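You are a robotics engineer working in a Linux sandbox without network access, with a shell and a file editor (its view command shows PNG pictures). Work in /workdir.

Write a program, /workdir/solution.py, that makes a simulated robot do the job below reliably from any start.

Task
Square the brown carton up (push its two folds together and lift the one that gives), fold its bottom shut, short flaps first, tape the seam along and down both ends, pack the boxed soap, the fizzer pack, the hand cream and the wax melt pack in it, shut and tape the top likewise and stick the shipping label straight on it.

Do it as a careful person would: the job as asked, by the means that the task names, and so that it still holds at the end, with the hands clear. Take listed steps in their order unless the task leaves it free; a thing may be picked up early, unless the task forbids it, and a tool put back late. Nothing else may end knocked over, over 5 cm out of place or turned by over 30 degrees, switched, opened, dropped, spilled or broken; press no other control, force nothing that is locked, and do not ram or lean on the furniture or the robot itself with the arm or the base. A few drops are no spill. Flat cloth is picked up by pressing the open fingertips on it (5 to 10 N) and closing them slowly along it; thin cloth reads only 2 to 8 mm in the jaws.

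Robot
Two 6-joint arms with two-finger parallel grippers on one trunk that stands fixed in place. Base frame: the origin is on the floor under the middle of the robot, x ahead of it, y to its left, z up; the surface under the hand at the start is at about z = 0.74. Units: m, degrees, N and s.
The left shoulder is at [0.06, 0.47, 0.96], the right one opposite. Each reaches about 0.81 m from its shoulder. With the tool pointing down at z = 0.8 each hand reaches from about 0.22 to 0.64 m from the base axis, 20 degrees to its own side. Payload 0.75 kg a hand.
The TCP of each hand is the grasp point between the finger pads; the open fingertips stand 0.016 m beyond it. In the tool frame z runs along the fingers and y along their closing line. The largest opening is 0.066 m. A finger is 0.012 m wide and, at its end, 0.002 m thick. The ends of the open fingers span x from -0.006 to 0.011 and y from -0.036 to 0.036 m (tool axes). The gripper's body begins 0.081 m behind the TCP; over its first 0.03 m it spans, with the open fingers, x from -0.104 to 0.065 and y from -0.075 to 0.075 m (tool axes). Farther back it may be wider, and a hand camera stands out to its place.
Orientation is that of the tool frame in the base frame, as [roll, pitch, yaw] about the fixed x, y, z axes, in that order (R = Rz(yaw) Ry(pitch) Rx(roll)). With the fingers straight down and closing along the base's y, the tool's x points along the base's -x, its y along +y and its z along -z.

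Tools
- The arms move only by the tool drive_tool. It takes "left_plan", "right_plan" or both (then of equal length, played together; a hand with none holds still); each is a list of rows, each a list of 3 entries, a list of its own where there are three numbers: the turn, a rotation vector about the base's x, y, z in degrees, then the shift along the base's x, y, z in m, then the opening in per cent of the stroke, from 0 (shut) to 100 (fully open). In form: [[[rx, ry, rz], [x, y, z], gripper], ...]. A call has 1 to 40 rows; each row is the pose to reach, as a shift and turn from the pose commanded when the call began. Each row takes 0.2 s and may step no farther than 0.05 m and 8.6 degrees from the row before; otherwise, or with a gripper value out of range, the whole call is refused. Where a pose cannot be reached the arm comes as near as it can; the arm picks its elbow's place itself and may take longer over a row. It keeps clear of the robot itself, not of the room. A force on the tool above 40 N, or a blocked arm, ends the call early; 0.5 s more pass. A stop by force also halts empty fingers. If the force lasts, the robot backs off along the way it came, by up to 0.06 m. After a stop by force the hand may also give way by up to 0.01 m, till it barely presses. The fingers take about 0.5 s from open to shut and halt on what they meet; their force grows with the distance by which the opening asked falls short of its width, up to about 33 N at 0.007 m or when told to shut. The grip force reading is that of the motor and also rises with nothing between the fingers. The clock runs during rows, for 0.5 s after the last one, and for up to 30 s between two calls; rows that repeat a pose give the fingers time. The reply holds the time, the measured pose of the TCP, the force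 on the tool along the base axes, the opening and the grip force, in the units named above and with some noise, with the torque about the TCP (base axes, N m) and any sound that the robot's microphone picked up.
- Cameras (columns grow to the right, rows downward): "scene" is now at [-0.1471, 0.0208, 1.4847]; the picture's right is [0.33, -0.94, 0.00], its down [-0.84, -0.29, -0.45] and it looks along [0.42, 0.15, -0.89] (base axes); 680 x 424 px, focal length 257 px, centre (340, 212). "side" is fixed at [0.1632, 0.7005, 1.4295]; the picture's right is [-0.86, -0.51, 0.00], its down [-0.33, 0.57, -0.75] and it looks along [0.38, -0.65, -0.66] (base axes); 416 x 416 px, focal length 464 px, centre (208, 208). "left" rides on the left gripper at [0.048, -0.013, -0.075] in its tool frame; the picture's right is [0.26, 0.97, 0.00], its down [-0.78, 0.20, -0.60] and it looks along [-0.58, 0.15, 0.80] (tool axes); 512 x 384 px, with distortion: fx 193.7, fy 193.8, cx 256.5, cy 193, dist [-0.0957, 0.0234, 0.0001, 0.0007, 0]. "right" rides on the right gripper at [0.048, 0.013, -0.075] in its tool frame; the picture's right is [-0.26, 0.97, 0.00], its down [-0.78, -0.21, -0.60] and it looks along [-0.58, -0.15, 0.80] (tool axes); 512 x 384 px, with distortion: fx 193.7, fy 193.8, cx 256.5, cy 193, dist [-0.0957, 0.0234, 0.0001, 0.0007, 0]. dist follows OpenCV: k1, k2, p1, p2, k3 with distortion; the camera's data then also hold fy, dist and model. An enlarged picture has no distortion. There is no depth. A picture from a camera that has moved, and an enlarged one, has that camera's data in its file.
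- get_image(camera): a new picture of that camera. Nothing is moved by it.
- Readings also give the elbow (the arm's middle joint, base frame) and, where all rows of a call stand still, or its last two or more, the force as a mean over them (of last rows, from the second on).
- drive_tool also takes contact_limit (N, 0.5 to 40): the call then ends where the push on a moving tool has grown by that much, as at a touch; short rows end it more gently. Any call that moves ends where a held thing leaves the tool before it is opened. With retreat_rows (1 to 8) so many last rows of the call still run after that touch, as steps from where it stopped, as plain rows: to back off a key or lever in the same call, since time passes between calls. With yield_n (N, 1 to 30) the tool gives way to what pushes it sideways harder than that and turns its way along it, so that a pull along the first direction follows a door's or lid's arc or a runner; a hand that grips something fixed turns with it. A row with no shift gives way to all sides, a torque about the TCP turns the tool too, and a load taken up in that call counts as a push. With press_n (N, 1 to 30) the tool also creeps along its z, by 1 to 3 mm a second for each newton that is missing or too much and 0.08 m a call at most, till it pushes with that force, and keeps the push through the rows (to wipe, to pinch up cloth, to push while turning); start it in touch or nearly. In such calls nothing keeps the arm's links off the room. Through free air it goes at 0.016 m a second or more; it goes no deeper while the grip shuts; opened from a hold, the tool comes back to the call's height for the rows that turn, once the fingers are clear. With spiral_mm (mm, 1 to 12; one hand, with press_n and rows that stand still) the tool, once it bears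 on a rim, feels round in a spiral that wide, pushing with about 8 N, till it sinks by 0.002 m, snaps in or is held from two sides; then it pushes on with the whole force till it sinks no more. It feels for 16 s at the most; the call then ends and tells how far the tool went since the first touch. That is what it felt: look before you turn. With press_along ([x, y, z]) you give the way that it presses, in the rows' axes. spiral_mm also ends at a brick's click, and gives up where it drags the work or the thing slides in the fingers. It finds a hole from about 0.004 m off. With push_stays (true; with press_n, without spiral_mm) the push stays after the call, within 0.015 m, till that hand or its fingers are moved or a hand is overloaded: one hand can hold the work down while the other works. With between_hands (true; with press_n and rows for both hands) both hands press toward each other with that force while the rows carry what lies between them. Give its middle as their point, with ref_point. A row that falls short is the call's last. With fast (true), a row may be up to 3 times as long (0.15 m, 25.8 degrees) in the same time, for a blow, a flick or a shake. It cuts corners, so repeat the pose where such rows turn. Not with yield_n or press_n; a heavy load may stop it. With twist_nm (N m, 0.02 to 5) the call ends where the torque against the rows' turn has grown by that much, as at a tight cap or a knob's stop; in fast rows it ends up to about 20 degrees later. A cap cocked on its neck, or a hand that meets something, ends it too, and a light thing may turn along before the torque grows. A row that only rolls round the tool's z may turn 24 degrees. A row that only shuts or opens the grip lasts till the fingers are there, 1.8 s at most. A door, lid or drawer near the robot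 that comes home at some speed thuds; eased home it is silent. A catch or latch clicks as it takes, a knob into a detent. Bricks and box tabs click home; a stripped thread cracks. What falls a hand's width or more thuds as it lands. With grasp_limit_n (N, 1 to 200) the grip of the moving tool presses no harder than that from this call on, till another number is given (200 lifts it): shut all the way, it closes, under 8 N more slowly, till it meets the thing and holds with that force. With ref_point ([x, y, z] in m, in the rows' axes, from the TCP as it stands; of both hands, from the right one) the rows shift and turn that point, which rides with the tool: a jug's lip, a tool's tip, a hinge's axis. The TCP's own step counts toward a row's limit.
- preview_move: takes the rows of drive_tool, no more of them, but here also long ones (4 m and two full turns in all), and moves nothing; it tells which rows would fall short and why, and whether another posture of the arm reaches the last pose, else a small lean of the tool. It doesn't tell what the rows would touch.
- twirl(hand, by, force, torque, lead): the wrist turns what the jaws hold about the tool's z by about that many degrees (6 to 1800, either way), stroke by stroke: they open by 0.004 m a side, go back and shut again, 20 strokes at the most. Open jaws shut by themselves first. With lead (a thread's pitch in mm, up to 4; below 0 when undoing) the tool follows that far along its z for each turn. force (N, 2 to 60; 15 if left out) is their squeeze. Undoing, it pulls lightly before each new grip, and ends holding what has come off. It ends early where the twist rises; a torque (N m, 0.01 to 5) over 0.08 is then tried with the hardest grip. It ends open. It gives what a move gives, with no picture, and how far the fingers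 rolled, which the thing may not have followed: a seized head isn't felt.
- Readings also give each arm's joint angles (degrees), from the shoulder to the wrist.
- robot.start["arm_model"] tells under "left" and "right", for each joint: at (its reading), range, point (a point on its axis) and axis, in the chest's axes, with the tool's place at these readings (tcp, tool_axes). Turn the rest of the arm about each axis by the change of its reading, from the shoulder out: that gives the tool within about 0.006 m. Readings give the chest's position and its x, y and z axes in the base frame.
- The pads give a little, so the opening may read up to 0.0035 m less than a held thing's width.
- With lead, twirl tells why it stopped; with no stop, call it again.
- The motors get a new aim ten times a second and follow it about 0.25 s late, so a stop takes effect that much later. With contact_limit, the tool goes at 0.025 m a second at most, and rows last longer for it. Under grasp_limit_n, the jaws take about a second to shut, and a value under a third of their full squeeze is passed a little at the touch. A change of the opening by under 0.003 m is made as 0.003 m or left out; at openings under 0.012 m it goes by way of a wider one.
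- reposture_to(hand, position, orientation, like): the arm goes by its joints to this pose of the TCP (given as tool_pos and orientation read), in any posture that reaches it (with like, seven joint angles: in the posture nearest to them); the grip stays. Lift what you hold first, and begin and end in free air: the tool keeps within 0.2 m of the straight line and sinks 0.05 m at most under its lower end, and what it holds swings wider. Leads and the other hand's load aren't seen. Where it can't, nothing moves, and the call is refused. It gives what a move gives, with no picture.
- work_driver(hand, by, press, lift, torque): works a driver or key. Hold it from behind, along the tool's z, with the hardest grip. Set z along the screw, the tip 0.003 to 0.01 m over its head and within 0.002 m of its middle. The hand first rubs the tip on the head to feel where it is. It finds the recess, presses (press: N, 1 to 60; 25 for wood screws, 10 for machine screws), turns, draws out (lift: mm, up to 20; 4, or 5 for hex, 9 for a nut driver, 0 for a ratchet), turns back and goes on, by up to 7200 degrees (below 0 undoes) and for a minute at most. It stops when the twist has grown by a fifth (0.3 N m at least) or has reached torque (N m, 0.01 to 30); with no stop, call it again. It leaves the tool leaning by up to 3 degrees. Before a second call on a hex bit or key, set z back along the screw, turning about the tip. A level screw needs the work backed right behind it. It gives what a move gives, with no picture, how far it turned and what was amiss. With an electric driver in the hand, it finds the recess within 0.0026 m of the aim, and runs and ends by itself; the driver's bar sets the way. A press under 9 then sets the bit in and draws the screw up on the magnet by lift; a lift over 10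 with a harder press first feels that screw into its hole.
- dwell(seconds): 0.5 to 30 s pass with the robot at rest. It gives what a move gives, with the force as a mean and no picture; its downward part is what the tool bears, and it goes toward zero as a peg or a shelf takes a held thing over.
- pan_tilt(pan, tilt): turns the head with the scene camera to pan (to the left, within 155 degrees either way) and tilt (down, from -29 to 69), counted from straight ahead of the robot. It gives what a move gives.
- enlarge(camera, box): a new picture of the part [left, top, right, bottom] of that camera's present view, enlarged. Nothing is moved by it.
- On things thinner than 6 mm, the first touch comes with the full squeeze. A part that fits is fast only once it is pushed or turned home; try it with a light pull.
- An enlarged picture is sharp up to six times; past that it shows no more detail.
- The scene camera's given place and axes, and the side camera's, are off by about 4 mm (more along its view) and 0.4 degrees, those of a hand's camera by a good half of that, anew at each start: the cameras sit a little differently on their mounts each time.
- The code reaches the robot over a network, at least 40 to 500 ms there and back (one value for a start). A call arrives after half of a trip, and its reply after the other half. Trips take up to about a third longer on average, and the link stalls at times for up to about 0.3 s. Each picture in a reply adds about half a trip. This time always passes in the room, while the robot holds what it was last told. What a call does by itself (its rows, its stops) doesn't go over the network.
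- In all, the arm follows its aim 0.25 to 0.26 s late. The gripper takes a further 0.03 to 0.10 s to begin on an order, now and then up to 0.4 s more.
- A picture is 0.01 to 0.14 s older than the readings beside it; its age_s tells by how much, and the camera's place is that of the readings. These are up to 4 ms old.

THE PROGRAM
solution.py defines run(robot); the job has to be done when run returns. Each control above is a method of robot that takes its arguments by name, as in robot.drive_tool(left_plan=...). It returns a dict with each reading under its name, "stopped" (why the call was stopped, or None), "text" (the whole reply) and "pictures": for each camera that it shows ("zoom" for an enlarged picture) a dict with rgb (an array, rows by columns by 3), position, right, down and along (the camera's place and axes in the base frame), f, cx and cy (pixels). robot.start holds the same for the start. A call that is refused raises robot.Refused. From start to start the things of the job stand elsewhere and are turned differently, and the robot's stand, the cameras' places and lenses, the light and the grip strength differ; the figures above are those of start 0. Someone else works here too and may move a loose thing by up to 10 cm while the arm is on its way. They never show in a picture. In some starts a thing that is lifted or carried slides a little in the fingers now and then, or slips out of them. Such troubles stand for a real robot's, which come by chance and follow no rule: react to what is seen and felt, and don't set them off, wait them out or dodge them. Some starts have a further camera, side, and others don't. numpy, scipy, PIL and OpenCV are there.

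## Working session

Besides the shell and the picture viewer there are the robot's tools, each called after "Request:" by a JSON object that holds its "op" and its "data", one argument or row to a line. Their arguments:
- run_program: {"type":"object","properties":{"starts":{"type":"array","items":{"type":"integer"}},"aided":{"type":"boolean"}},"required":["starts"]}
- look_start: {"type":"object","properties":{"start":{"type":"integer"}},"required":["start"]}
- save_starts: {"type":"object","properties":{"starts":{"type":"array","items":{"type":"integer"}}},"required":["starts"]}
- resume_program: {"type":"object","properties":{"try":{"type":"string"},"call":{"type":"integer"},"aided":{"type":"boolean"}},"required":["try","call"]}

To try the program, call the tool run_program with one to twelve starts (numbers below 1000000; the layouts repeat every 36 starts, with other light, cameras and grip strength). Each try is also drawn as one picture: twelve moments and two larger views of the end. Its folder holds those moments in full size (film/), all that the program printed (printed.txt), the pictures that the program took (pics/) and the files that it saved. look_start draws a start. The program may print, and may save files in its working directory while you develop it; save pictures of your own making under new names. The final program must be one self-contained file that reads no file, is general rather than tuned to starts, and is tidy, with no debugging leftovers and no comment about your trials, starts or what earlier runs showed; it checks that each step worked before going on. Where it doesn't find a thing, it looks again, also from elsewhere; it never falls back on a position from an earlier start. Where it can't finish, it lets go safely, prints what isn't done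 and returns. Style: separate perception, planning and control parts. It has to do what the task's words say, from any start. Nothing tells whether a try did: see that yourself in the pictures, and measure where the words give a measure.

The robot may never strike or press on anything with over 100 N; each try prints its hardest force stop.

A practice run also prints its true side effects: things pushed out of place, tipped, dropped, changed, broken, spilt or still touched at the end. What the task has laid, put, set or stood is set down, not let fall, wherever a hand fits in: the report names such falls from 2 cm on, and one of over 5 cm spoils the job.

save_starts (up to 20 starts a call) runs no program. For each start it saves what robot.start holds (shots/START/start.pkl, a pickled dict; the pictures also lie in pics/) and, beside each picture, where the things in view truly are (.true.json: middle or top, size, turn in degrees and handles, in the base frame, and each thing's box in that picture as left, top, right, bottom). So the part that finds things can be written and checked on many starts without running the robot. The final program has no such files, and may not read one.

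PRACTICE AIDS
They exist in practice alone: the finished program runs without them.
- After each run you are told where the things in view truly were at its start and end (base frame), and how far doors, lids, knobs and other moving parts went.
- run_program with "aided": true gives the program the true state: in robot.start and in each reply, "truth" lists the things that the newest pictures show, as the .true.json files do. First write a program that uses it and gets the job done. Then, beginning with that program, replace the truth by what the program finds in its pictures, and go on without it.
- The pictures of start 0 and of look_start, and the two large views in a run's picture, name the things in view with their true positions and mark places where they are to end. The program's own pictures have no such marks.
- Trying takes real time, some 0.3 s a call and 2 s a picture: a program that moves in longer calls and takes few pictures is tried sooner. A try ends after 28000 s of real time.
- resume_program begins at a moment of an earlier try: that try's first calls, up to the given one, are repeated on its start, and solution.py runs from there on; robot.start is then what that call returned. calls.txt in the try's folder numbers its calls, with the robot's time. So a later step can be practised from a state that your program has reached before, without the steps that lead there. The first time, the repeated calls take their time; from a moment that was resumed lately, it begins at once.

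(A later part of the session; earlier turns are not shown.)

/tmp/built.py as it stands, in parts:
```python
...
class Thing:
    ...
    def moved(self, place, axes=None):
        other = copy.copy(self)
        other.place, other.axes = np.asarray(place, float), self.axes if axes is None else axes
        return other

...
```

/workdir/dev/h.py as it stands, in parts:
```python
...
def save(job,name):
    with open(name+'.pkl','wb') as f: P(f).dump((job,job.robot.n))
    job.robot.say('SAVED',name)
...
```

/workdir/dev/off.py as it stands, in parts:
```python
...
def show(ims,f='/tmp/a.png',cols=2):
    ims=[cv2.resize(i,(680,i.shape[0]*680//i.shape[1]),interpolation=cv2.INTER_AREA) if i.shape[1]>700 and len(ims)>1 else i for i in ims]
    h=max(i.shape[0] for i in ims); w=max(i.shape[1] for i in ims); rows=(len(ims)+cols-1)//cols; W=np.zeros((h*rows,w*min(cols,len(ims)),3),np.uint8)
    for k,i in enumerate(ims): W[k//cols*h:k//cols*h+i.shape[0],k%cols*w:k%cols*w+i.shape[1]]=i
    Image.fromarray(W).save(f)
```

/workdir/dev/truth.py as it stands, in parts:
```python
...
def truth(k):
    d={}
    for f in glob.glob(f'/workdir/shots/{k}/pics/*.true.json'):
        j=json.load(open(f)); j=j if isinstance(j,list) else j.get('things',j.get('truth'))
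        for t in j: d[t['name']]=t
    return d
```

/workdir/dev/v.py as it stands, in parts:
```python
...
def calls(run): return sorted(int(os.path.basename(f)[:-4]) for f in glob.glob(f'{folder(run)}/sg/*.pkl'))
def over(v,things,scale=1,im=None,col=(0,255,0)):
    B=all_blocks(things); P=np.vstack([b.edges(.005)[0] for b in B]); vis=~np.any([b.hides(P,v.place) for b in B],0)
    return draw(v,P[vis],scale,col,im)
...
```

```bash
cd /workdir && cat src/routes.py; cat dev/xl.py
```

```text
from things import *

# ======================================================================
# Planning: the poses of the hands for each kind of work
#
# A waypoint is (position, axes, opening in per cent, push in N); a route is {hand: [waypoints]}.
# ======================================================================

TIP = np.array([0.0025, 0.0, 0.016])  # the end of the shut fingers, in tool axes
TIP_CORNER = np.array([0.011, 0.0, 0.016])
PAD = np.array([0.0025, 0.0, 0.009])
STROKE = 0.066
FEELING_GAP = 0.008  # between the fingertips and the flat carton's folds, while they feel for the table
HALF_LENGTH, HALF_WIDTH = LENGTH / 2 + CARD, WIDTH / 2 + CARD


def tilted(direction, tilt):
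    """Fingers that lean from straight down toward a direction and close across it; the camera is behind."""
    return frame_zx(direction * sind(tilt) - Z * cosd(tilt), -direction * cosd(tilt) - Z * sind(tilt))


def edgewise(direction, tilt, camera_side=-X):
    """Fingers that lean toward a direction and close along it."""
    across = np.cross(direction, Z)
    return frame_zx(direction * sind(tilt) - Z * cosd(tilt), across * np.sign(across @ camera_side))


def touch(point, axes, opening=0, push=0 * Z, tip=TIP):
    return point - axes @ tip, axes, opening, push


def raised(waypoint, shift, opening=None):
    return waypoint[0] + shift, waypoint[1], waypoint[2] if opening is None else opening, 0 * Z


def route_of(rows):
    """The route through rows {hand: waypoint}."""
    return {hand: [row[hand] for row in rows] for hand in rows[0]}


def between(first, second, part):
    """A thing part of its way from one pose on the table to another."""
    return first.shifted(part * (second.place - first.place), part * wrap(second.yaw - first.yaw))


def nearer(hand, thing, distance, swing=0.0):
    """A thing shifted toward the shoulder of a hand, or at an angle to that."""
    return thing.shifted(distance * rot_z(swing) @ unit(on_table(shoulder(hand)) - on_table(thing.place)), 0)


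def dragged(start, goal, force, parts):
    """Poses and pushes with which a thing is pressed on and dragged over parts of its way from one pose to another."""
    way = goal.place - start.place
    return [(between(start, goal, part), force * (min(part * 3, 0.3) * way / max(norm(way), 0.02) - Z)) for part in parts]


def dragging(item, height=0.0, push=0 * Z):
    """The left hand's fingertips on top of a pack, to drag it."""
    outward = on_table(item.place) - on_table(shoulder("left"))
    point = np.r_[item.place[:2], item.blocks()[0].skin(1)[:, 2].max() + height]
    return {"left": touch(point, tilted(unit(outward), np.interp(norm(outward), [0.55, 0.72, 0.75], [15, 46, 53])), 30, push, TIP_CORNER)}


def in_hand(thing, p, R):
    """A thing in the axes of a tool."""
    return thing.moved(R.T @ (thing.place - p), R.T @ thing.axes)


def on_table(point):
    return np.array([point[0], point[1], TABLE])


# ---- squaring the carton up

def sliding(flat, height=0.0, push=0 * Z, spots=None):
    """Both hands on top of the flat carton; a hand's spot is how far it is to its side of the middle, and ahead of that."""
    row = {}
    for hand, tilt, top in (("left", 10, 0.008), ("right", 25, 0.01)):
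        outward, (aside, ahead) = SIDE[hand] * flat.axes[:, 0], spots[hand]
        point = on_table(flat.place) + aside * outward + ahead * flat.axes[:, 2] + (top + height) * Z
        row[hand] = touch(point, tilted(-outward, tilt), 0, push)
    return row


def lower_crease(carton, side):
    """The point of the table under the middle of the left (1) or right (-1) end of a lying carton's lower wall."""
    return on_table(carton.place) + (side * LENGTH / 2 + WIDTH / 2 * cosd(carton.shear)) * carton.axes[:, 0]


def left_stop(carton, height, off=0.0, push=0 * Z):
    """The left hand as a stop for the left fold."""
    left = carton.axes[:, 0]
    point = lower_crease(carton, 1) + off * left + height * Z
    return touch(point, edgewise(-left, 32), 0, push, np.array([0.0015, -0.002, 0.016]))


def right_fold(carton, angle, height, off=0.0, push=0 * Z):
    """The right hand with its leading finger in the right fold, when the wall under that stands at an angle."""
    left = carton.axes[:, 0]
    point = lower_crease(carton, -1) + (WIDTH + off) * (sind(angle) * Z - cosd(angle) * left) + height * Z
    axes = edgewise(left, np.interp(angle, [20, 80, 135], [12, 22, 36]))
    return touch(point, axes, 100, push, np.array([0.0015, -STROKE / 2, 0.016]))


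def beside_folds(flat, off, heights, push=0 * Z):
    return {"left": left_stop(flat, heights["left"], off, push), "right": right_fold(flat, 0, heights["right"], off, push)}


def opening(flat, floors, angle, force, lift):
    """The folds pushed together; floors is how much higher than TABLE each hand has felt the table."""
    left = flat.axes[:, 0]
    diagonal = unit(WIDTH * sind(angle) * Z - (LENGTH + WIDTH * cosd(angle)) * left)
    return {"left": left_stop(flat, floors["left"] + 0.0005, push=force * (diagonal @ left) * left - 3 * Z),
            "right": right_fold(flat, angle, floors["right"] + 0.0028 + lift, push=-force * diagonal)}


def overfolding(tube, angle):
    """The right hand bending the opened carton past square, while it holds it down."""
    down, along = np.interp(angle, [80, 100, 115, 135], [13, 13, 9, 6]), np.interp(angle, [80, 100, 120, 135], [3, 2, 0, -1])
    return right_fold(tube, angle, CARD, push=along * tube.axes[:, 0] - down * Z)


# ---- turning the carton over

def rolled(lying, standing, angle, clear=0.0):
    """The carton on its way from lying to standing, as its near end is raised by an angle."""
    axes = rot_z(np.interp(angle, [35, 85], [lying.yaw, standing.yaw]) - 90) @ rot_y(angle) @ np.column_stack([Y, Z, X])
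    place = lying.place + (standing.place - lying.place) * np.clip((angle - 20) / 70, 0, 1) + 0.015 * sind(2 * angle) * X
    place[2] = TABLE + clear + (standing.place[2] - TABLE) * sind(angle) + HALF_WIDTH * cosd(angle)
    return lying.moved(place, axes)


def rolling(lying, standing, angle, clear=0.0, back=0.0, opening=0):
    """The right hand pinching the flap on top of the carton's near end."""
    carton = rolled(lying, standing, angle, clear)
    hinge = carton.at(np.array([0, HALF_WIDTH - CARD / 2, -LONG_HINGE]))
    left = carton.axes[:, 0]
    inward = turn(left, max(0, 12 - angle)) @ carton.axes[:, 2]
    fingers = cosd(25) * inward + sind(25) * left
    return hinge - 0.0635 * inward - back * fingers, frame_zx(fingers, -left), opening, 0 * Z


def tipped(standing, lying, carried, angle, clear):
    """The carton carried part of its way to where it is to lie, and tipped away from the robot by an angle."""
    carton = between(standing, lying, carried)
    height = TABLE + clear + (LONG_HINGE + FLAP) * cosd(angle) + HALF_WIDTH * sind(angle)
    return carton.moved(np.r_[carton.place[:2], height], turn(carton.axes[:, 0], angle) @ carton.axes)


def squeezing(carton, off=0.0, force=0.0):
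    """Both hands square on the short walls of a carton that stands or is being tipped."""
    row, up = {}, carton.axes[:, 2]
    tilt = np.interp(up[2], [0.7, 1], [0, 8])
    for hand in HANDS:
        inward = -SIDE[hand] * carton.axes[:, 0]
        point = carton.at(np.array([0, 0.04, 0.032])) - (HALF_LENGTH + off) * inward
        row[hand] = touch(point, frame_zx(inward * cosd(tilt) - up * sind(tilt), -up), 70, force * inward)
    return row


# ---- flaps

def on_flap(hinge, onward, angle, radius, off, force, axes):
    """A fingertip on the back of a flap that has been turned from upright toward a direction."""
    along, back = sind(angle) * onward + cosd(angle) * Z, sind(angle) * Z - cosd(angle) * onward
    return touch(hinge + radius * along + (0.003 + off) * back, axes, 0, -force * back)


def short_flaps(carton, angles, force=0.0, off=0.0, radius=None):
    """Each hand on the short flap of its side, at one angle for both or at an angle for each."""
    left, away, row = carton.axes[:, 0], -carton.axes[:, 1], {}
    for hand, angle in zip(HANDS, np.broadcast_to(angles, 2)):
        inward, tilt = -SIDE[hand] * left, np.interp(angle, [0, 90, 120, 140, 155], [27, 22, 18, 9, 1])
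        axes = turn(left, -np.interp(angle, [0, 90], [5, 12])) @ edgewise(inward, tilt, -away)
        hinge = carton.place + SHORT_HINGE * Z + 0.022 * away - (HALF_LENGTH - CARD / 2) * inward
        row[hand] = on_flap(hinge, inward, angle, radius or np.interp(angle, [40, 110], [0.055, 0.042]), off, force, axes)
    return row


def long_flaps(carton, angle, force=0.0, off=0.0, radius=0.055):
    left, away, row = carton.axes[:, 0], -carton.axes[:, 1], {}
    for hand in HANDS:
        inward = SIDE[hand] * away
        axes = turn(np.cross(inward, Z), np.interp(angle, [-70, 0, 90], [56, 25, 8])) @ tilted(-SIDE[hand] * left, 35)
        hinge = carton.place + LONG_HINGE * Z - (HALF_WIDTH - CARD / 2) * inward
        row[hand] = on_flap(hinge, inward, angle, radius, off, force, axes @ rot_z(180 * (hand == "left")))
    return row


def spreading(carton, angle, force=0.0, off=0.0, radius=0.055):
    """Both hands bending the long flaps outward."""
    left, away, row = carton.axes[:, 0], -carton.axes[:, 1], {}
    for hand in HANDS:
        outward = -SIDE[hand] * away
        axes = turn(np.cross(outward, Z), 5) @ tilted(-SIDE[hand] * left, np.interp(angle, [0, 60], [48, 30]))
        hinge = carton.place + LONG_HINGE * Z + (HALF_WIDTH - CARD / 2) * outward
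        row[hand] = on_flap(hinge, outward, angle, radius, off, force, axes)
    return row


# ---- the tape gun

def at_knob(tool, stance, height=0.0, push=0 * Z, opening=0):
    """The right hand's fingertips at the knob on the gun's hub; stance is their bearing on the gun and their tilt."""
    bearing, tilt = stance
    return touch(tool.at((HUB_TOP + height) * Z), tilted(tool.axes @ rot_z(bearing) @ X, tilt), opening, push, TIP_CORNER)


def behind_handle(tool, off, height=0.0, force=0.0):
    """The left hand's shut fingertips behind the end of the gun's handle."""
    point = tool.at(np.array([HANDLE_END - off, HANDLE_Y, height]))
    outward = unit(on_table(point) - on_table(shoulder("left")))
    return touch(point, tilted(rot_z(-10) @ outward, 50), 0, force * tool.axes[:, 0])


def gun_grasp(tool, tilt, opening=75):
    return tool.at(np.array([-0.085, HANDLE_Y, -0.002])), tool.axes @ tilted(X, tilt) @ rot_z(180), opening, 0 * Z


def seam_middle(carton):
    return carton.place + (LONG_HINGE + CARD / 2) * Z


def taping(carton, held, along, up, pitch, push=(0, 0), play=0, aside=0.0):
    """The left hand with the gun, whose pose in the hand is held; its roller is placed from the seam's middle.

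    push is along the seam and upward; play is the side to which the load turns the gun in the fingers.
    """
    onward, left = carton.axes[:, 0], carton.axes[:, 1]
    nose = -cosd(pitch) * onward - sind(pitch) * Z
    axes = np.column_stack([nose, np.cross(left, nose), left]) @ held.axes.T
    roller = seam_middle(carton) + along * onward + up * Z + aside * left
    return roller - axes @ held.at(ROLLER), turn(left, 5.5 * play) @ axes, 0, push[0] * onward + push[1] * Z


HOLDING_TWIST = 55  # that takes the right arm out of the left one's way


def holding_shut(carton, along, up, force=0.0, twist=0.0, aside=0.0):
    """The right hand's open fingers on both long flaps."""
    point = seam_middle(carton) + along * carton.axes[:, 0] + up * Z + aside * carton.axes[:, 1]
    return touch(point, rot_z(twist) @ tilted(carton.axes[:, 0], max(35, 12 + twist / 2)), 100, -force * Z, TIP_CORNER)


# ---- the packs and the label

PACK_PLACES = {"boxed soap": (-0.048, -0.033), "fizzer pack": (-0.012, 0.036), "hand cream": (0.048, -0.038),
               "wax melt pack": (0.068, 0.024)}  # along and across the carton; the tallest is clear of the short flaps' swing


def pack_grasp(item, across, sense, tilt, lean=0.0, twist=0.0):
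    """The left hand's fingers round the top of a pack, closing along its axis number across."""
    size = 2 * item.parts[0].half
    along = sense * unit(np.cross(item.axes[:, across], Z))
    axes = rot_z(twist) @ turn(along, lean) @ tilted(along, tilt)
    point = item.place + (np.abs(item.axes[2]) @ size / 2 - 0.009) * Z - 0.008 * along
    return touch(point, axes, min(100, (size[across] + 0.018) / STROKE * 100), tip=PAD)


def gripped_width(held):
    return 2 * np.abs(held.axes[1]) @ held.parts[0].half


def releasing(held):
    """The opening that lets a held pack go."""
    return min(100, (2 * held.parts[0].half[np.abs(held.axes[1]).argmax()] + 0.012) / STROKE * 100)


def drawn_up(grasp, distance):
    """A waypoint above a grasp, in the plane of the pads."""
    closing = grasp[1][:, 1]
    return raised(grasp, distance * unit(Z - closing[2] * closing))


def packing(name, held, carton, stance):
    """The left hand's way down into the carton with a held pack, and the pack as it then rests.

    stance is a shift of its place toward the short and the long wall, the hand's lean away from the long wall, and its pitch.
    """
    (end, side), (onward, outward, lean, pitch) = PACK_PLACES[name], stance
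    along, aside = np.sign(end) * carton.axes[:, 0], np.sign(side) * carton.axes[:, 1]
    across = held.axes[:, np.abs(held.axes[1]).argmax()]
    across, longest = across * np.sign(across[1]), held.axes[:, 0] * np.sign(0.3 * held.axes[2, 0] - held.axes[0, 0])
    flat = np.column_stack([along, np.cross(Z, along), Z]) @ np.column_stack([longest, across, np.cross(longest, across)]).T
    cock = np.degrees(np.arcsin(flat[2, 1] * np.sign(flat[:, 1] @ aside)))
    R = turn(np.cross(aside, Z), lean - cock) @ turn(np.cross(Z, along), pitch) @ flat
    floor = carton.at(np.array([end, side, CARD / 2 - SHORT_HINGE])) + onward * along + outward * aside

    def resting(axes):
        return held.moved(floor + np.abs((axes @ held.axes)[2]) @ held.parts[0].half * Z, axes @ held.axes)

    p, inward = resting(R).place - R @ held.place, on_table(carton.place) - on_table(floor)
    way = [within_reach("left", p + 0.2 * Z + 0.45 * inward, R, 0.005), p + 0.08 * Z + 0.25 * inward, p + 0.03 * Z, p]
    return [(point, R, releasing(held), 0 * Z) for point in way], resting(flat)


LABEL_PINCH, LABEL_BEND = np.array([-0.049, -0.031, 0.0]), np.array([-0.025, 0.0, 0.0])
LABEL_SLIP = 0.03  # the way back that takes the fingers off the label


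def label_hold(bearing):
    """How the label sits in fingers that pinch its near right corner from a bearing."""
    return in_hand(drooping_label(np.zeros(3), np.eye(3)), LABEL_PINCH, frame_zx(rot_z(bearing) @ X, -X))


def label_pinch(sheet, held, opening=0, back=0.0, peel=0.0):
    """The right hand's fingers above and below the label, whose near end they bend up by the angle peel."""
    bent = sheet.axes @ rot_y(peel)
    level = bent @ held.axes.T
    axes = turn(np.cross(bent[:, 2], level[:, 2]), 7) @ level
    return sheet.at(LABEL_BEND) - bent @ LABEL_BEND - level @ held.place - back * axes[:, 2], axes, opening, 0 * Z


def label_goal(carton, along):
    return label(seam_middle(carton) + along * carton.axes[:, 0] - 0.0375 * carton.axes[:, 1], carton.axes)


def label_laying(goal, held, up, opening=0, back=0.0):
    """The right hand with the label at a height over its goal; higher up it leads a little, since the label droops."""
    return raised(label_pinch(goal, held, opening, back), up * Z + 0.003 * (up > 0.02) * goal.axes[:, 0])


def label_pressing(sheet, along, up=0.0, force=0.0, aside=0.0):
    axes = tilted(-unit(sheet.axes[:, 0] + sheet.axes[:, 1]), 25)
    return touch(sheet.at(np.array([along, aside, up])), axes, 0, -force * Z, TIP_CORNER)
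"""watch the label between the moves of lay_label"""
from h import *
import job as J
def watch():
    ll=J.Job.lay_label
    def lay(s):
        mv=s.move
        def move(hand,*a,**k):
            mv(hand,*a,**k); r=s.arms.reply; s.look(s.carton.place+.05*Z,.25); s.arms.reply=r
            T=s.robot.truth; l,c=T['shipping label'],T['brown carton']; A=rot_z(c['yaw']+180)
            s.robot.say('W',hand,((np.array(l['centre'])-c['centre'])@A*1000).round(),'dyaw',round(wrap(l['yaw']-c['yaw']-90,180),1),'tilt',l['tilt'],'fresh' if 'shipping label' in s.robot.fresh else '','lagR',((s.lag('right')@s.carton.axes)*1000).round(),'w',s.arms.width('right'))
        s.move=move
        try: ll(s)
        finally: del s.move
    J.Job.lay_label=lay
```

```bash
cd /workdir && cat src/things.py && cat src/fitting.py
```

```text
from geometry import *

# ======================================================================
# The things of the job
# ======================================================================

TABLE = 0.74
LENGTH, WIDTH, HEIGHT, FLAP, CARD = 0.22, 0.15, 0.101, 0.075, 0.0035  # the carton, inside its creases
SHORT_HINGE, LONG_HINGE = 0.047, 0.051  # from the middle of the walls
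BOARD = 0.008
PACKS = {"boxed soap": (0.078, 0.050, 0.030), "fizzer pack": (0.078, 0.042, 0.038),
         "hand cream": (0.085, 0.036, 0.032), "wax melt pack": (0.070, 0.052, 0.026)}
LABEL_SIZE = (0.114, 0.076, 0.0004)
FEEDER_TOP = TABLE + 0.075
ROLLER, ROLLER_RADIUS = np.array([0.104, -0.0613, 0.0]), 0.0125  # from the roll's middle; x runs to the gun's nose
HANDLE_END, HANDLE_Y, HUB_TOP, KNOB_WIDTH = -0.19, -0.0265, 0.0245, 0.028
GUN_HEIGHT = TABLE + 0.029


class Block:
    """A box, or a cylinder about its z axis."""

    def __init__(self, centre, size, axes=np.eye(3), colour=None, is_round=False):
        self.centre, self.half, self.axes = np.asarray(centre, float), np.asarray(size, float) / 2, axes
        self.colour, self.is_round = colour, is_round

    def placed(self, origin, axes=np.eye(3)):
        return Block(origin + axes @ self.centre, 2 * self.half, axes @ self.axes, self.colour, self.is_round)

    def grown(self, by):
        return Block(self.centre, 2 * (self.half + by), self.axes, self.colour, self.is_round)

    def distance(self, points):
        """How far points are from the block; negative inside it."""
        d = np.abs((points - self.centre) @ self.axes)
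        if self.is_round:
            d = np.stack([np.hypot(d[..., 0], d[..., 1]), d[..., 2]], -1) - self.half[1:]
        else:
            d = d - self.half
        return np.linalg.norm(np.maximum(d, 0), axis=-1) + np.minimum(d.max(-1), 0)

    def hides(self, points, eye):
        """Whether the block stands between the eye and each point."""
        start, way = (points - self.centre) @ self.axes, (eye - points) @ self.axes + 1e-9
        half = np.maximum(self.half - 0.0003, 1e-5)
        a, b = (-half - start) / way, (half - start) / way
        near, far = np.minimum(a, b), np.maximum(a, b)
        if self.is_round:
            speed = (way[:, :2] ** 2).sum(1)
            closest = -(start * way)[:, :2].sum(1) / speed
            inside = (half[0] ** 2 - (start[:, :2] ** 2).sum(1)) / speed + closest ** 2
            chord = np.sign(inside) * np.sqrt(np.abs(inside))
            near[:, :2], far[:, :2] = (closest - chord)[:, None], (closest + chord)[:, None]
        return np.maximum(near.max(1), 0) < np.minimum(far.min(1), 1)

    def edges(self, spacing):
        """Points along the edges, and the edges' directions."""
        points, directions = [], []
        if self.is_round:
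            angles = np.arange(0, 2 * np.pi, spacing / self.half[0])
            ring = np.column_stack([np.cos(angles), np.sin(angles), 0 * angles])
            points, directions = [(ring + Z) * self.half, (ring - Z) * self.half], [np.cross(Z, ring)] * 2
        for k in range(0 if self.is_round else 3):
            count = int(2 * self.half[k] / spacing)
            for a, b in ((1, 1), (1, -1), (-1, 1), (-1, -1)):
                line = np.column_stack([(np.arange(count) * 2 + 1.0) / max(count, 1) - 1, [a] * count, [b] * count])
                points.append(np.roll(line, k, 1) * self.half)
                directions.append(np.tile(np.eye(3)[k], (count, 1)))
        return self.centre + np.vstack(points) @ self.axes.T, np.vstack(directions) @ self.axes.T

    def skin(self, spacing):
        """Points spread over the surface."""
        grid = np.stack(np.meshgrid(*[np.linspace(-1, 1, int(2 * h / spacing) + 2) for h in self.half]), -1).reshape(-1, 3)
        grid = grid[np.abs(grid).max(1) == 1]
        if self.is_round:
            grid[:, :2] *= (np.abs(grid[:, :2]).max(1) / np.maximum(np.hypot(grid[:, 0], grid[:, 1]), 1e-9))[:, None]
        return self.centre + (grid * self.half) @ self.axes.T


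def span(x, y, z, **traits):
    """The box between two values of each coordinate."""
    low, high = np.array([x, y, z]).T
    return Block((low + high) / 2, high - low, **traits)


def cylinder(centre, radius, low, high, **traits):
    return Block([centre[0], centre[1], (low + high) / 2], [2 * radius, 2 * radius, high - low], is_round=True, **traits)


class Thing:
    """Blocks in their own frame, and where that frame is."""

    def __init__(self, parts, place, axes):
        self.parts, self.place, self.axes = parts, np.asarray(place, float), axes

    def blocks(self):
        return [part.placed(self.place, self.axes) for part in self.parts]

    def at(self, point):
        return self.place + self.axes @ point

    def moved(self, place, axes=None):
        other = copy.copy(self)
        other.place, other.axes = np.asarray(place, float), self.axes if axes is None else axes
        return other

    def shifted(self, shift, angle, axis=Z):
        return self.moved(self.place + shift, turn(axis, angle) @ self.axes)

    @property
    def yaw(self):
        return heading(self.axes[:, 0])


class Carton(Thing):
    """A tube of four walls about the z axis, x along the long ones, with four flaps at each end.

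    shear is the angle between the walls; flaps[end][wall] is how far a flap is folded in, where end 1 is
    at +z and the walls are at +x, -x (short) and +y, -y (long).
    """

    def __init__(self, place, axes, shear=90.0, flaps=np.zeros((2, 4))):
        self.shear, self.flaps = shear, np.array(flaps, float)
        slant = np.array([-cosd(shear), sind(shear), 0])
        sides = [(X * LENGTH / 2, slant, WIDTH), (-X * LENGTH / 2, -slant, WIDTH),
                 (slant * WIDTH / 2, -X, LENGTH), (-slant * WIDTH / 2, X, LENGTH)]
        parts = []
        for k, (middle, along, length) in enumerate(sides):
            out = np.cross(along, Z)
            middle = middle + out * CARD / 2
            parts.append(Block(middle, (length, CARD, HEIGHT), np.column_stack([along, -out, Z])))
            for end, way in enumerate((-Z, Z)):
                flap = cosd(self.flaps[end, k]) * way - sind(self.flaps[end, k]) * out
                hinge = middle + way * (SHORT_HINGE if k < 2 else LONG_HINGE)
                parts.append(Block(hinge + flap * FLAP / 2, (length - 0.006, CARD, FLAP),
                                   np.column_stack([along, np.cross(flap, along), flap])))
        super().__init__(parts, place, axes)

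    def changed(self, shear=None, flaps=None):
        """The same carton with other angles, still resting on the table if it lies."""
        shear = self.shear if shear is None else shear
        lift = (sind(shear) - sind(self.shear)) * WIDTH / 2 * self.axes[2, 1]
        return Carton(self.place + lift * Z, self.axes, shear, self.flaps if flaps is None else flaps)

    def folded(self, short, long):
        """The same carton with the flaps of the upper end at other angles."""
        return self.changed(flaps=[self.flaps[0], [short, short, long, long]])


def lying_carton(spot, yaw, shear, flaps=np.zeros((2, 4))):
    """The carton on a long wall; with yaw 90 its end 1 points away from the robot."""
    along = rot_z(yaw) @ X
    height = TABLE + CARD + WIDTH / 2 * sind(shear)
    return Carton([spot[0], spot[1], height], np.column_stack([along, Z, np.cross(along, Z)]), shear, flaps)


def standing_carton(spot, yaw, lower_flaps, upper_flaps=(0, 0, 0, 0)):
    """The carton on one end, whose flaps are all shut (90) or all straight (0)."""
    height = TABLE + LONG_HINGE + (CARD / 2 if lower_flaps else FLAP)
    return Carton([spot[0], spot[1], height], rot_z(yaw), 90.0, [[lower_flaps] * 4, upper_flaps])


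HANDLE = [span((HANDLE_END, -0.06), (HANDLE_Y - 0.01, HANDLE_Y + 0.01), (-0.014, 0.014), colour="red")]
ROLL = [cylinder((0, 0), 0.054, -0.024, 0.024, colour="tape"), cylinder((0, 0), 0.0375, -0.023, HUB_TOP, colour="red")]
NOSE = [Block((0.075, -0.03, 0), (0.075, 0.001, 0.048), rot_z(-64), "tape"), cylinder(ROLLER, ROLLER_RADIUS, -0.025, 0.025)]


def gun(place, axes):
    return Thing(HANDLE + ROLL + NOSE, place, axes)


def pack(name, place, axes):
    return Thing([Block(np.zeros(3), PACKS[name], colour=name)], place, axes)


def label(place, axes):
    return Thing([Block(np.zeros(3), LABEL_SIZE, colour="white")], place, axes)


def drooping_label(place, axes):
    """The label held by its near third, from which the other two hang down."""
    size = np.array(LABEL_SIZE) / [3, 1, 1]
    parts, crease = [], -LABEL_SIZE[0] / 2 * X
    for bend in (0, 12, 24):
        along = size[0] * rot_y(bend) @ X
        parts.append(Block(crease + along / 2, size, rot_y(bend), "white"))
        crease = crease + along
    return Thing(parts, place, axes)


def feeder(shipping_label):
    """The feeder under a label that has not been taken yet."""
    return Thing([span((-0.033, 0.085), (-0.06, 0.06), (-0.075, -0.001))], shipping_label.place, shipping_label.axes)


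def board(packs):
    """The board under packs that have not been taken yet."""
    middle = np.mean([one.place for one in packs], 0)
    yaw = np.degrees(np.angle(sum(np.exp(2j * np.radians(one.yaw)) for one in packs))) / 2
    return Thing([Block(np.zeros(3), (0.2, 0.15, BOARD))], [middle[0], middle[1], TABLE + BOARD / 2], rot_z(yaw))


def hand_parts(width):
    """The gripper in its tool frame: the body, then the fingers."""
    body = [span((-0.024, 0.017), (-0.077, 0.077), (-0.1, -0.077)), span((0, 0.065), (-0.022, 0.022), (-0.1, -0.07)),
            span((-0.105, 0), (-0.028, 0.028), (-0.14, -0.095)), cylinder((0, 0), 0.035, -0.235, -0.1)]
    fingers = [span(x, sorted([side * width / 2, side * (width / 2 + thick)]), z) for side in (1, -1)
               for x, thick, z in (((-0.008, 0.013), 0.005, (-0.005, 0.016)), ((-0.016, 0.019), 0.013, (-0.035, -0.005)),
                                   ((-0.022, 0.024), 0.02, (-0.055, -0.035)), ((-0.027, 0.028), 0.027, (-0.077, -0.055)))]
    return body, fingers


def limb(start, end, radius):
    return Block((start + end) / 2, (2 * radius, 2 * radius, norm(end - start) + radius),
                 frame_zx(end - start, np.cross(end - start, Z)), is_round=True)


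def arm_blocks(hand, q, width):
    p, R, joints, _ = arm_chain(hand, q)
    return ([part.placed(p, R) for parts in hand_parts(width) for part in parts]
            + [limb(joints[2], joints[3], 0.035), limb(joints[1], joints[2], 0.04)])


ROBOT_PLATE = span((-0.2, 0.178), (-0.56, 0.56), (0.775, 0.835))


def all_blocks(things):
    return [block for thing in things for block in thing.blocks()]
from vision import *
from things import *

# ======================================================================
# Perception: fitting the shapes of things to pictures
# ======================================================================

COLOURS = {  # a hue as seen from that of the bench: its direction, the tolerance of that, its least and greatest distance
    "boxed soap": (-94, 14, 0.35, 3), "fizzer pack": (139, 15, 0.55, 3), "hand cream": (50, 15, 0.4, 3),
    "wax melt pack": (82, 16, 0.5, 3), "red": (7, 19, 0.45, 3), "tape": (-65, 16, 0.17, 3), "white": (127, 24, 0.22, 0.56)}
FAINT = 0.012  # slope of the logarithm of brightness below which an edge fades out


def shades(rgb):
    """Logarithms of red and of blue against green, and of green."""
    level = np.log(np.asarray(rgb, np.float32) + 8)
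    return np.concatenate([level[..., ::2] - level[..., 1:2], level[..., 1:2]], -1)


def bench_shade(views):
    """The shade of the bench top, which tells a camera's colour cast and exposure."""
    x, y = np.meshgrid(np.linspace(0.3, 0.65, 40), np.linspace(-0.15, 0.3, 40))
    points = np.dstack([x, y, np.full_like(x, TABLE)])
    colours = np.vstack([view.sample(points)[view.inside(view.project(points))] for view in views])
    return np.median(shades(colours[colours.max(1) > 60]), 0)


def blurred(image, sigma):
    return cv2.GaussianBlur(image, (0, 0), sigma) if sigma > 0.4 else image


class Sight:
    """What a picture shows of edges and colours; screens are the blocks of the arms in front of its camera."""

    def __init__(self, view, cast, screens=()):
        self.view, self.screens, self.cache = view, list(screens), {}
        smooth = blurred(view.rgb.astype(np.float32), 0.7)
        shade = shades(smooth) - cast
        hue = shade[..., :2] @ [1, 1j]
        self.hue, self.tint, self.light = np.degrees(np.angle(hue)), np.abs(hue), shade[..., 2]
        self.clear = np.ones(smooth.shape[:2], np.float32)
        if view.camera in HANDS:
            dark = cv2.morphologyEx((view.rgb.max(2) < 60).astype(np.uint8), cv2.MORPH_OPEN, np.ones((9, 9)))
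            self.clear -= cv2.dilate(dark, np.ones((7, 7)))
        gx, gy = (cv2.Scharr(np.log(smooth + 20), -1, *order, scale=1 / 32) for order in ((1, 0), (0, 1)))
        xx, yy, xy = (gx * gx).mean(2), (gy * gy).mean(2), (gx * gy).mean(2)
        self.slopes = np.dstack([xx - yy, 2 * xy]) * (self.clear / (2 * blurred(xx + yy, 2.0) + FAINT ** 2))[..., None]

    def field(self, colour, blur):
        """A colour's mask, or without a colour the edges as vectors of twice their angle, blurred by some pixels."""
        sigma = 2 ** (np.round(2 * np.log2(max(blur, 0.3))) / 2)
        if (colour, sigma) not in self.cache:
            if colour is None:
                image = (blurred(self.slopes, sigma) - blurred(self.slopes, 3 * sigma + 6)) * np.hypot(1, sigma / 1.5)
            else:
                direction, tolerance, least, most = COLOURS[colour]
                mask = (np.abs(wrap(self.hue - direction)) < tolerance) & (self.tint > least) & (self.tint < most)
                if colour == "white":
                    mask &= self.light > 0.05
                image = blurred(mask * self.clear, sigma)
            self.cache[colour, sigma] = image.astype(np.float32)
        return self.cache[colour, sigma]

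    def shown(self, points, blocks):
        """Which points are in the picture and hidden by none of the blocks."""
        pixels = self.view.project(points)
        shown = self.view.inside(pixels, 2)
        shown[shown] = self.clear[tuple(pixels[shown].astype(int).T[::-1])] > 0
        for block in blocks + self.screens:
            shown[shown] = ~block.hides(points[shown], self.view.place)
        return shown

    def read(self, colour, points, shifts, blur):
        """A field's values at the points, for each of the shifts; the blur is in metres."""
        own = ((points - self.view.place) @ self.view.axes).astype(np.float32)
        moves = (shifts @ self.view.axes).astype(np.float32)
        column, row = self.view.pixels_of(*(own[:, k] + moves[:, k, None] for k in range(3)))
        image = self.field(colour, blur * self.view.focal[0] / np.linalg.norm(own, axis=1).mean())
        return cv2.remap(image, column - 0.5, row - 0.5, cv2.INTER_LINEAR)


class Match:
    """How well some sights show a thing, near a given pose."""

    def __init__(self, sights, thing, others=(), spacing=0.005):
        blocks = thing.blocks()
        hiding = blocks + list(others)
        points, directions = (np.vstack(k) for k in zip(*[block.edges(spacing) for block in blocks]))
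        self.centre, self.lines, self.patches = thing.place, [], []
        self.radius = np.linalg.norm(points - thing.place, axis=1).max()
        for sight in sights:
            shown = sight.shown(points, hiding)
            if shown.any():
                self.lines.append((sight, points[shown], directions[shown], self.shares(sight.view, points[shown], spacing)))
            for block in blocks:
                if block.colour:
                    self.patches += self.colour_samples(sight, block, hiding, 1.5 * spacing)
        self.count = sum(line[3].sum() for line in self.lines)
        self.colour_count = sum(len(patch[1]) for patch in self.patches if patch[3] > 0)

    @staticmethod
    def shares(view, points, spacing):
        """Weights for points on edges, so that those which crowd together in the picture count as one."""
        pixels = view.project(points)
        radius = 1.5 * spacing * view.focal[0] / np.linalg.norm(points - view.place, axis=1)
        return np.minimum(1, 3 / KDTree(pixels).query_ball_point(pixels, radius, return_length=True))

    @staticmethod
    def colour_samples(sight, block, hiding, spacing):
        """Points that should show a block's colour (1), and points just outside its outline that should not (-1)."""
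        eye, skin, halo = sight.view.place, block.skin(spacing), block.grown(0.005).edges(spacing)[0]
        halo = halo[~block.grown(0.002).hides(2 * halo - eye, eye)]
        samples = [(sight, points[sight.shown(points, hiding)], block.colour, sign) for points, sign in ((skin, 1), (halo, -1))]
        return [sample for sample in samples if len(sample[1])]

    def turned(self, points, G):
        return self.centre + (points - self.centre) @ G.T

    def edge_support(self, shifts=np.zeros((1, 3)), G=np.eye(3), blur=0.001):
        total = np.zeros(len(shifts))
        for sight, points, directions, shares in self.lines:
            points = self.turned(points, G)
            run = (sight.view.project(points + 0.001 * directions @ G.T) - sight.view.project(points)) @ [1, 1j]
            across = -shares * (run / np.maximum(np.abs(run), 1e-9)) ** 2
            slopes = sight.read(None, points, shifts, blur)
            total += slopes.reshape(len(shifts), -1) @ np.column_stack([across.real, across.imag]).astype(np.float32).ravel()
        return total / max(self.count, 1)

    def colour_support(self, shifts=np.zeros((1, 3)), G=np.eye(3), blur=0.001):
        support = np.zeros(len(shifts))
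        for sight, points, colour, sign in self.patches:
            count = sum(len(patch[1]) for patch in self.patches if patch[3] == sign)
            support += sign * sight.read(colour, self.turned(points, G), shifts, blur).sum(1) / count
        return support

    def support(self, *pose):
        return self.edge_support(*pose) + 0.5 * self.colour_support(*pose)


def grid(reach, step):
    return np.arange(-round(reach / step), round(reach / step) + 1) * step


def best_poses(match, plane, reach, swing, step, keep=1):
    """The shifts and turns in a plane (axes) that fit best, out of a grid with that step."""
    shifts = np.stack(np.meshgrid(grid(reach, step), grid(reach, step)), -1).reshape(-1, 2) @ plane[:, :2].T
    angles = grid(swing, np.degrees(1.3 * step / match.radius))
    scores = np.array([match.support(shifts, turn(plane[:, 2], angle), 0.7 * step) for angle in angles])
    poses = []
    for _ in range(keep):
        i, j = np.unravel_index(scores.argmax(), scores.shape)
        poses.append((shifts[j], angles[i]))
        scores[max(i - 3, 0):i + 4, np.linalg.norm(shifts - shifts[j], axis=1) < 3.5 * step] = -np.inf
    return poses


def refine(sights, thing, others=(), plane=np.eye(3), step=0.002):
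    """The pose near the given one that fits best, with its support."""
    while step > 0.0002:
        match = Match(sights, thing, others)
        (shift, angle), = best_poses(match, plane, 3 * step, np.degrees(3.9 * step / match.radius), step)
        thing, step = thing.shifted(shift, angle, plane[:, 2]), step / 2.5
    return thing, float(Match(sights, thing, others).support()[0])


def refine_freely(sights, thing, others, plane):
    """The same, leaving the plane too."""
    for k in range(1, 7):
        thing, support = refine(sights, thing, others, np.roll(plane, k, 1))
    return thing, support


def search(sights, thing, reach, swing, others=(), plane=np.eye(3), keep=3):
    """The pose within a reach (m) and a swing (degrees) of the given one that fits best, with its support."""
    step = float(np.clip(reach / 12, 0.002, 0.005))
    poses = best_poses(Match(sights, thing, others, spacing=0.012), plane, reach, swing, step, keep) + [(0 * Z, 0)]
    return max((refine(sights, thing.shifted(shift, angle, plane[:, 2]), others, plane, 0.6 * step) for shift, angle in poses),
               key=lambda fit: fit[1])


def blobs(sight, colour, height, least):
    """Where patches of a colour, larger than an area, lie if they are at that height; the largest first."""
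    _, _, stats, middles = cv2.connectedComponentsWithStats((sight.field(colour, 2) > 0.5).astype(np.uint8))
    places = sight.view.on_plane(middles, height * Z)
    areas = stats[:, cv2.CC_STAT_AREA] * (np.linalg.norm(places - sight.view.place, axis=1) / sight.view.focal[0]) ** 2
    return [places[i] for i in np.argsort(-areas) if i > 0 and areas[i] > least]
```

```bash
cd /workdir && cat dev/v.py; cat dev/h.py; ls tries 2>/dev/null | tail -5; ls; cat dev/p
```

```text
"""v.py run n [n..]: the sights of these calls with the things as believed at the next sight (overlay); sg(run,n) loads one"""
import sys,glob; sys.path.insert(0,'/workdir/dev')
from h import *
from off import draw,show
def folder(run): return glob.glob(f'/workdir/runs/{int(run):03d}_*')[0] if str(run).isdigit() else f'/workdir/runs/{run}'
def sg(run,n):
    v,cast,screens,things,held,poses,truth,fresh=pickle.load(open(f'{folder(run)}/sg/{n}.pkl','rb')); v.rgb=cv2.imdecode(v.rgb,1)
    cast=np.r_[cast,4.8][:3]; s=Sight(v,cast,screens); s.things,s.held,s.poses,s.truth,s.fresh=things,held,poses,truth,fresh; return s
def calls(run): return sorted(int(os.path.basename(f)[:-4]) for f in glob.glob(f'{folder(run)}/sg/*.pkl'))
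def over(v,things,scale=1,im=None,col=(0,255,0)):
    B=all_blocks(things); P=np.vstack([b.edges(.005)[0] for b in B]); vis=~np.any([b.hides(P,v.place) for b in B],0)
    return draw(v,P[vis],scale,col,im)
def rest(s,*out): return all_blocks(t for n,t in s.things.items() if n not in out+('unknown',))
if __name__=='__main__':
    run=sys.argv[1]; ims=[]; C=calls(run)
    for a in sys.argv[2:]:
        n=int(a.rstrip('p')); s=sg(run,n); later=[c for c in C if c>n+2]; t=sg(run,later[0]) if later else s
        T=[x for k,x in t.things.items() if k not in('unknown','board','feeder')]+[x[1].moved(s.poses[h][0]+s.poses[h][1]@x[1].place,s.poses[h][1]@x[1].axes) for h,x in t.held.items() if x and s.held[h]]
        ims.append(draw(s.view,np.zeros((1,3))) if a.endswith('p') else over(s.view,T))
    show(ims)
"""dev harness: counts calls, keeps the truth, saves the job between steps"""
import sys,os,pickle,io,time,json
sys.path.insert(0,'/workdir/src'); sys.path.insert(0,'/workdir/dev')
import numpy as np
np.set_printoptions(precision=3, suppress=True, linewidth=200)
import worker,finding,fitting,planning
from worker import *
class Tap:
    def __init__(s,robot,n=0): s.r=robot; s.n=n; s.start=robot.start; s.Refused=robot.Refused; s.truth={}; s.fresh={}; s.note(robot.start); s.log=open('dev.log','a')
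    def note(s,r):
        s.fresh={t['name']:t for t in r.get('truth') or []}; s.truth.update(s.fresh)
    def say(s,*a): print(f'[{s.n}]',*a,file=s.log,flush=True)
    def __getattr__(s,k):
        if k.startswith('__'): raise AttributeError(k)
        def f(**kw):
            s.n+=1; r=getattr(s.r,k)(**kw); s.note(r)
            if k not in('enlarge','get_image'):
                odd=[l[:260] for l in r['text'].split('\n') if l and not l.startswith(('clock','left_','right_','chest','head','left joints','right joints','stops so far'))]
                if odd: s.say(k,odd)
            return r
        return f
class P(pickle.Pickler):
    def persistent_id(s,o): return 'robot' if isinstance(o,Tap) else None
def save(job,name):
    with open(name+'.pkl','wb') as f: P(f).dump((job,job.robot.n))
    job.robot.say('SAVED',name)
def load(path,tap):
    u=pickle.Unpickler(open(path,'rb')); u.persistent_load=lambda _:tap; job,n=u.load()
    if tap is not None:
        tap.n=n; vars(job.arms).setdefault('unsure',set(HANDS))
        if 'left_tool_pos' in tap.start: job.arms.reply=tap.start
    return job
def fmt(t): return f'({t.place[0]:.3f},{t.place[1]:.3f},{t.place[2]:.3f} y{t.yaw:.1f})'+(f' sh{t.shear:.0f} fl{t.flaps[1].round().astype(int).tolist()}' if isinstance(t,Carton) else '') if isinstance(t,Thing) else str(t)
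def true_state(tap,name):
    T=tap.fresh
    if name=='carton':
        o=[f"{T['brown carton']['centre']} y{T['brown carton']['yaw']} t{T['brown carton']['tilt']}"] if 'brown carton' in T else []
        return ' '.join(o+sorted(''.join(w[:1] if i else w[:2] for i,w in enumerate(n.split()[2:]))+f"={t['now']:.0f}" for n,t in T.items() if 'now' in t and abs(t['now'])>.5 and 'back wall' not in n))
    t=T.get({'gun':'red tape gun','label':'shipping label'}.get(name,name))
    if not t: return ''
    c=np.array(t['centre'])+(rot_z(t['yaw'])@np.array([.037,.009,0]) if name=='gun' else 0)
    return f"{c} y{t['yaw']} t{t['tilt']}"
def instrument(tap):
    bf=finding.best_fit
    def best_fit(fits,least):
        r=bf(fits,least); tap.say('  fit',np.round(sorted([f[1] for f in fits])[::-1][:3],2),fmt(r)); return r
    ch=worker.checked
    def checked(plan,what,*a):
        o=plan[0]; tap.say('  plan',what,round(plan[1]*1000),fmt(o) if isinstance(o,Thing) else ''); return ch(plan,what,*a)
    pt=planning.plan_transit
    def plan_transit(hand,*a):
        r=pt(hand,*a)
        if r[1]<0 or len(r[0])>1: tap.say('  transit',hand,len(r[0]),round(r[1]*1000))
        return r
    for m in list(sys.modules.values()):
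        if getattr(m,'__file__','') and '/workdir/src' in str(m.__file__):
            for k,v in(('best_fit',best_fit),('checked',checked),('plan_transit',plan_transit)):
                if hasattr(m,k): setattr(m,k,v)
    pl=Arms.play; trace=open('trace.log','a')
    def play(s,paths,*a,**k):
        r=pl(s,paths,*a,**k); mm=lambda v:str((np.array(v)*1000).round(1).tolist()).replace(' ','')
        print(f'[{tap.n}]',*[f"{h[0].upper()} p{mm(s.pose(h)[0])} lag{mm(s.aimed(h)[0]-s.pose(h)[0])} push{s.push[h].round().astype(int).tolist()} F{s.force(h).round().astype(int).tolist()} w{s.width(h)*1000:.0f}".replace(', ',',') for h in paths],'|',true_state(tap,'carton'),file=trace,flush=True); return r
    Arms.play=play
    si=Worker.sight; os.makedirs('sg',exist_ok=True)
    def sight(s,view):
        r=si(s,view); v=copy.copy(view); v.rgb=cv2.imencode('.png',view.rgb)[1]
        pickle.dump((v,s.cast[view.camera],r.screens,dict(s.things),dict(s.held),{h:s.arms.pose(h) for h in HANDS},dict(tap.truth),list(tap.fresh)),open(f'sg/{tap.n}.pkl','wb')); return r
    Worker.sight=sight
    tr=Worker.track
    def track(s,name,*h):
        r=tr(s,name,*h); tap.say(' track',name,f'{r*1000:.0f}',fmt(s.things[name]),'| true',true_state(tap,name)); return r
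    Worker.track=track
    ck=Worker.check_hold
    def check_hold(s,hand,*a,**k):
        r=ck(s,hand,*a,**k); tap.say(' hold',s.held[hand][0],f'{r*1000:.0f}'); return r
    Worker.check_hold=check_hold
    sk=Worker.seek
    def seek(s,name,*a):
        r=sk(s,name,*a); tap.say(' seek',name,fmt(r),'| true',true_state(tap,name)); return r
    Worker.seek=seek
import traceback
def drive(robot,folder=None,first=0,last=99):
    """run steps first..last-1; with folder, resume from its state after step first-1"""
    import job as J
    tap=Tap(robot); instrument(tap)
    job=load(f'/workdir/runs/{folder}/s{first}.pkl',tap) if folder else J.Job(tap)
    if folder:
        for k,v in dict(attempt=0).items(): vars(job).setdefault(k,v)
    if folder and 'left_tool_pos' not in tap.start: job.wait(.5)
    for i,(name,step) in list(enumerate(job.steps()))[first:last]:
        tap.say('==',i,name)
        try: ok=job.carry_out(name,step)
        except Exception as e:
            print('CRASH',traceback.format_exc(limit=-4)); ok=False
        if not ok: print('FAILED',i,name,'call',tap.n); tap.say('FAILED'); save(job,'failed'); return
        save(job,f's{i+1}')
    print('done',tap.n)
build.py
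dev
dry.py
m.py
pics
runs
shots
solution.py
src
start0
#!/bin/bash
# run stdin as python with dev helpers
rm -f /tmp/a.png
( echo "import sys; sys.path[:0]=['/workdir/dev']; from v import *; from ed import sub,between as betw,stub,note"; cat ) | python -
```

```bash
cd /workdir && dev/p <<'E'
import job as J
C=calls(94); print(C)
ims=[]
for n in (498,502):
    s=sg(94,n); later=[c for c in C if c>n]; t=sg(94,later[0])
    p,R=s.poses['right']
    for held in (s.held['right'][1],t.held['right'][1]):
        th=held.moved(p+R@held.place,R@held.axes); print(n,fmt(th))
    print('truth',s.truth['shipping label'])
    ims.append(cv2.resize(over(s.view,[th]),(500,500)) if 0 else over(s.view,[th]))
show(ims)
E
python - <<'E'
from PIL import Image
im=Image.open('/tmp/a.png'); print(im.size); im.thumbnail((1100,600)); im.save('/tmp/a.png')
E
```

```text
[477, 479, 487, 491, 492, 498, 499, 502, 503, 505, 509, 511, 513, 515, 517, 519, 521, 524]
498 (0.423,0.078,0.904 y51.0)
498 (0.421,0.081,0.904 y47.3)
truth {'name': 'shipping label', 'centre': [0.427, 0.074, 0.89], 'size': [0.076, 0.114, 0.0], 'yaw': -39.0, 'tilt': 22, 'foot_top_z': [0.869, 0.91]}
502 (0.414,0.067,0.904 y51.1)
502 (0.414,0.070,0.904 y49.0)
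truth {'name': 'shipping label', 'centre': [0.421, 0.061, 0.89], 'size': [0.076, 0.114, 0.0], 'yaw': -35.0, 'tilt': 21, 'foot_top_z': [0.87, 0.91]}
(1360, 424)
```

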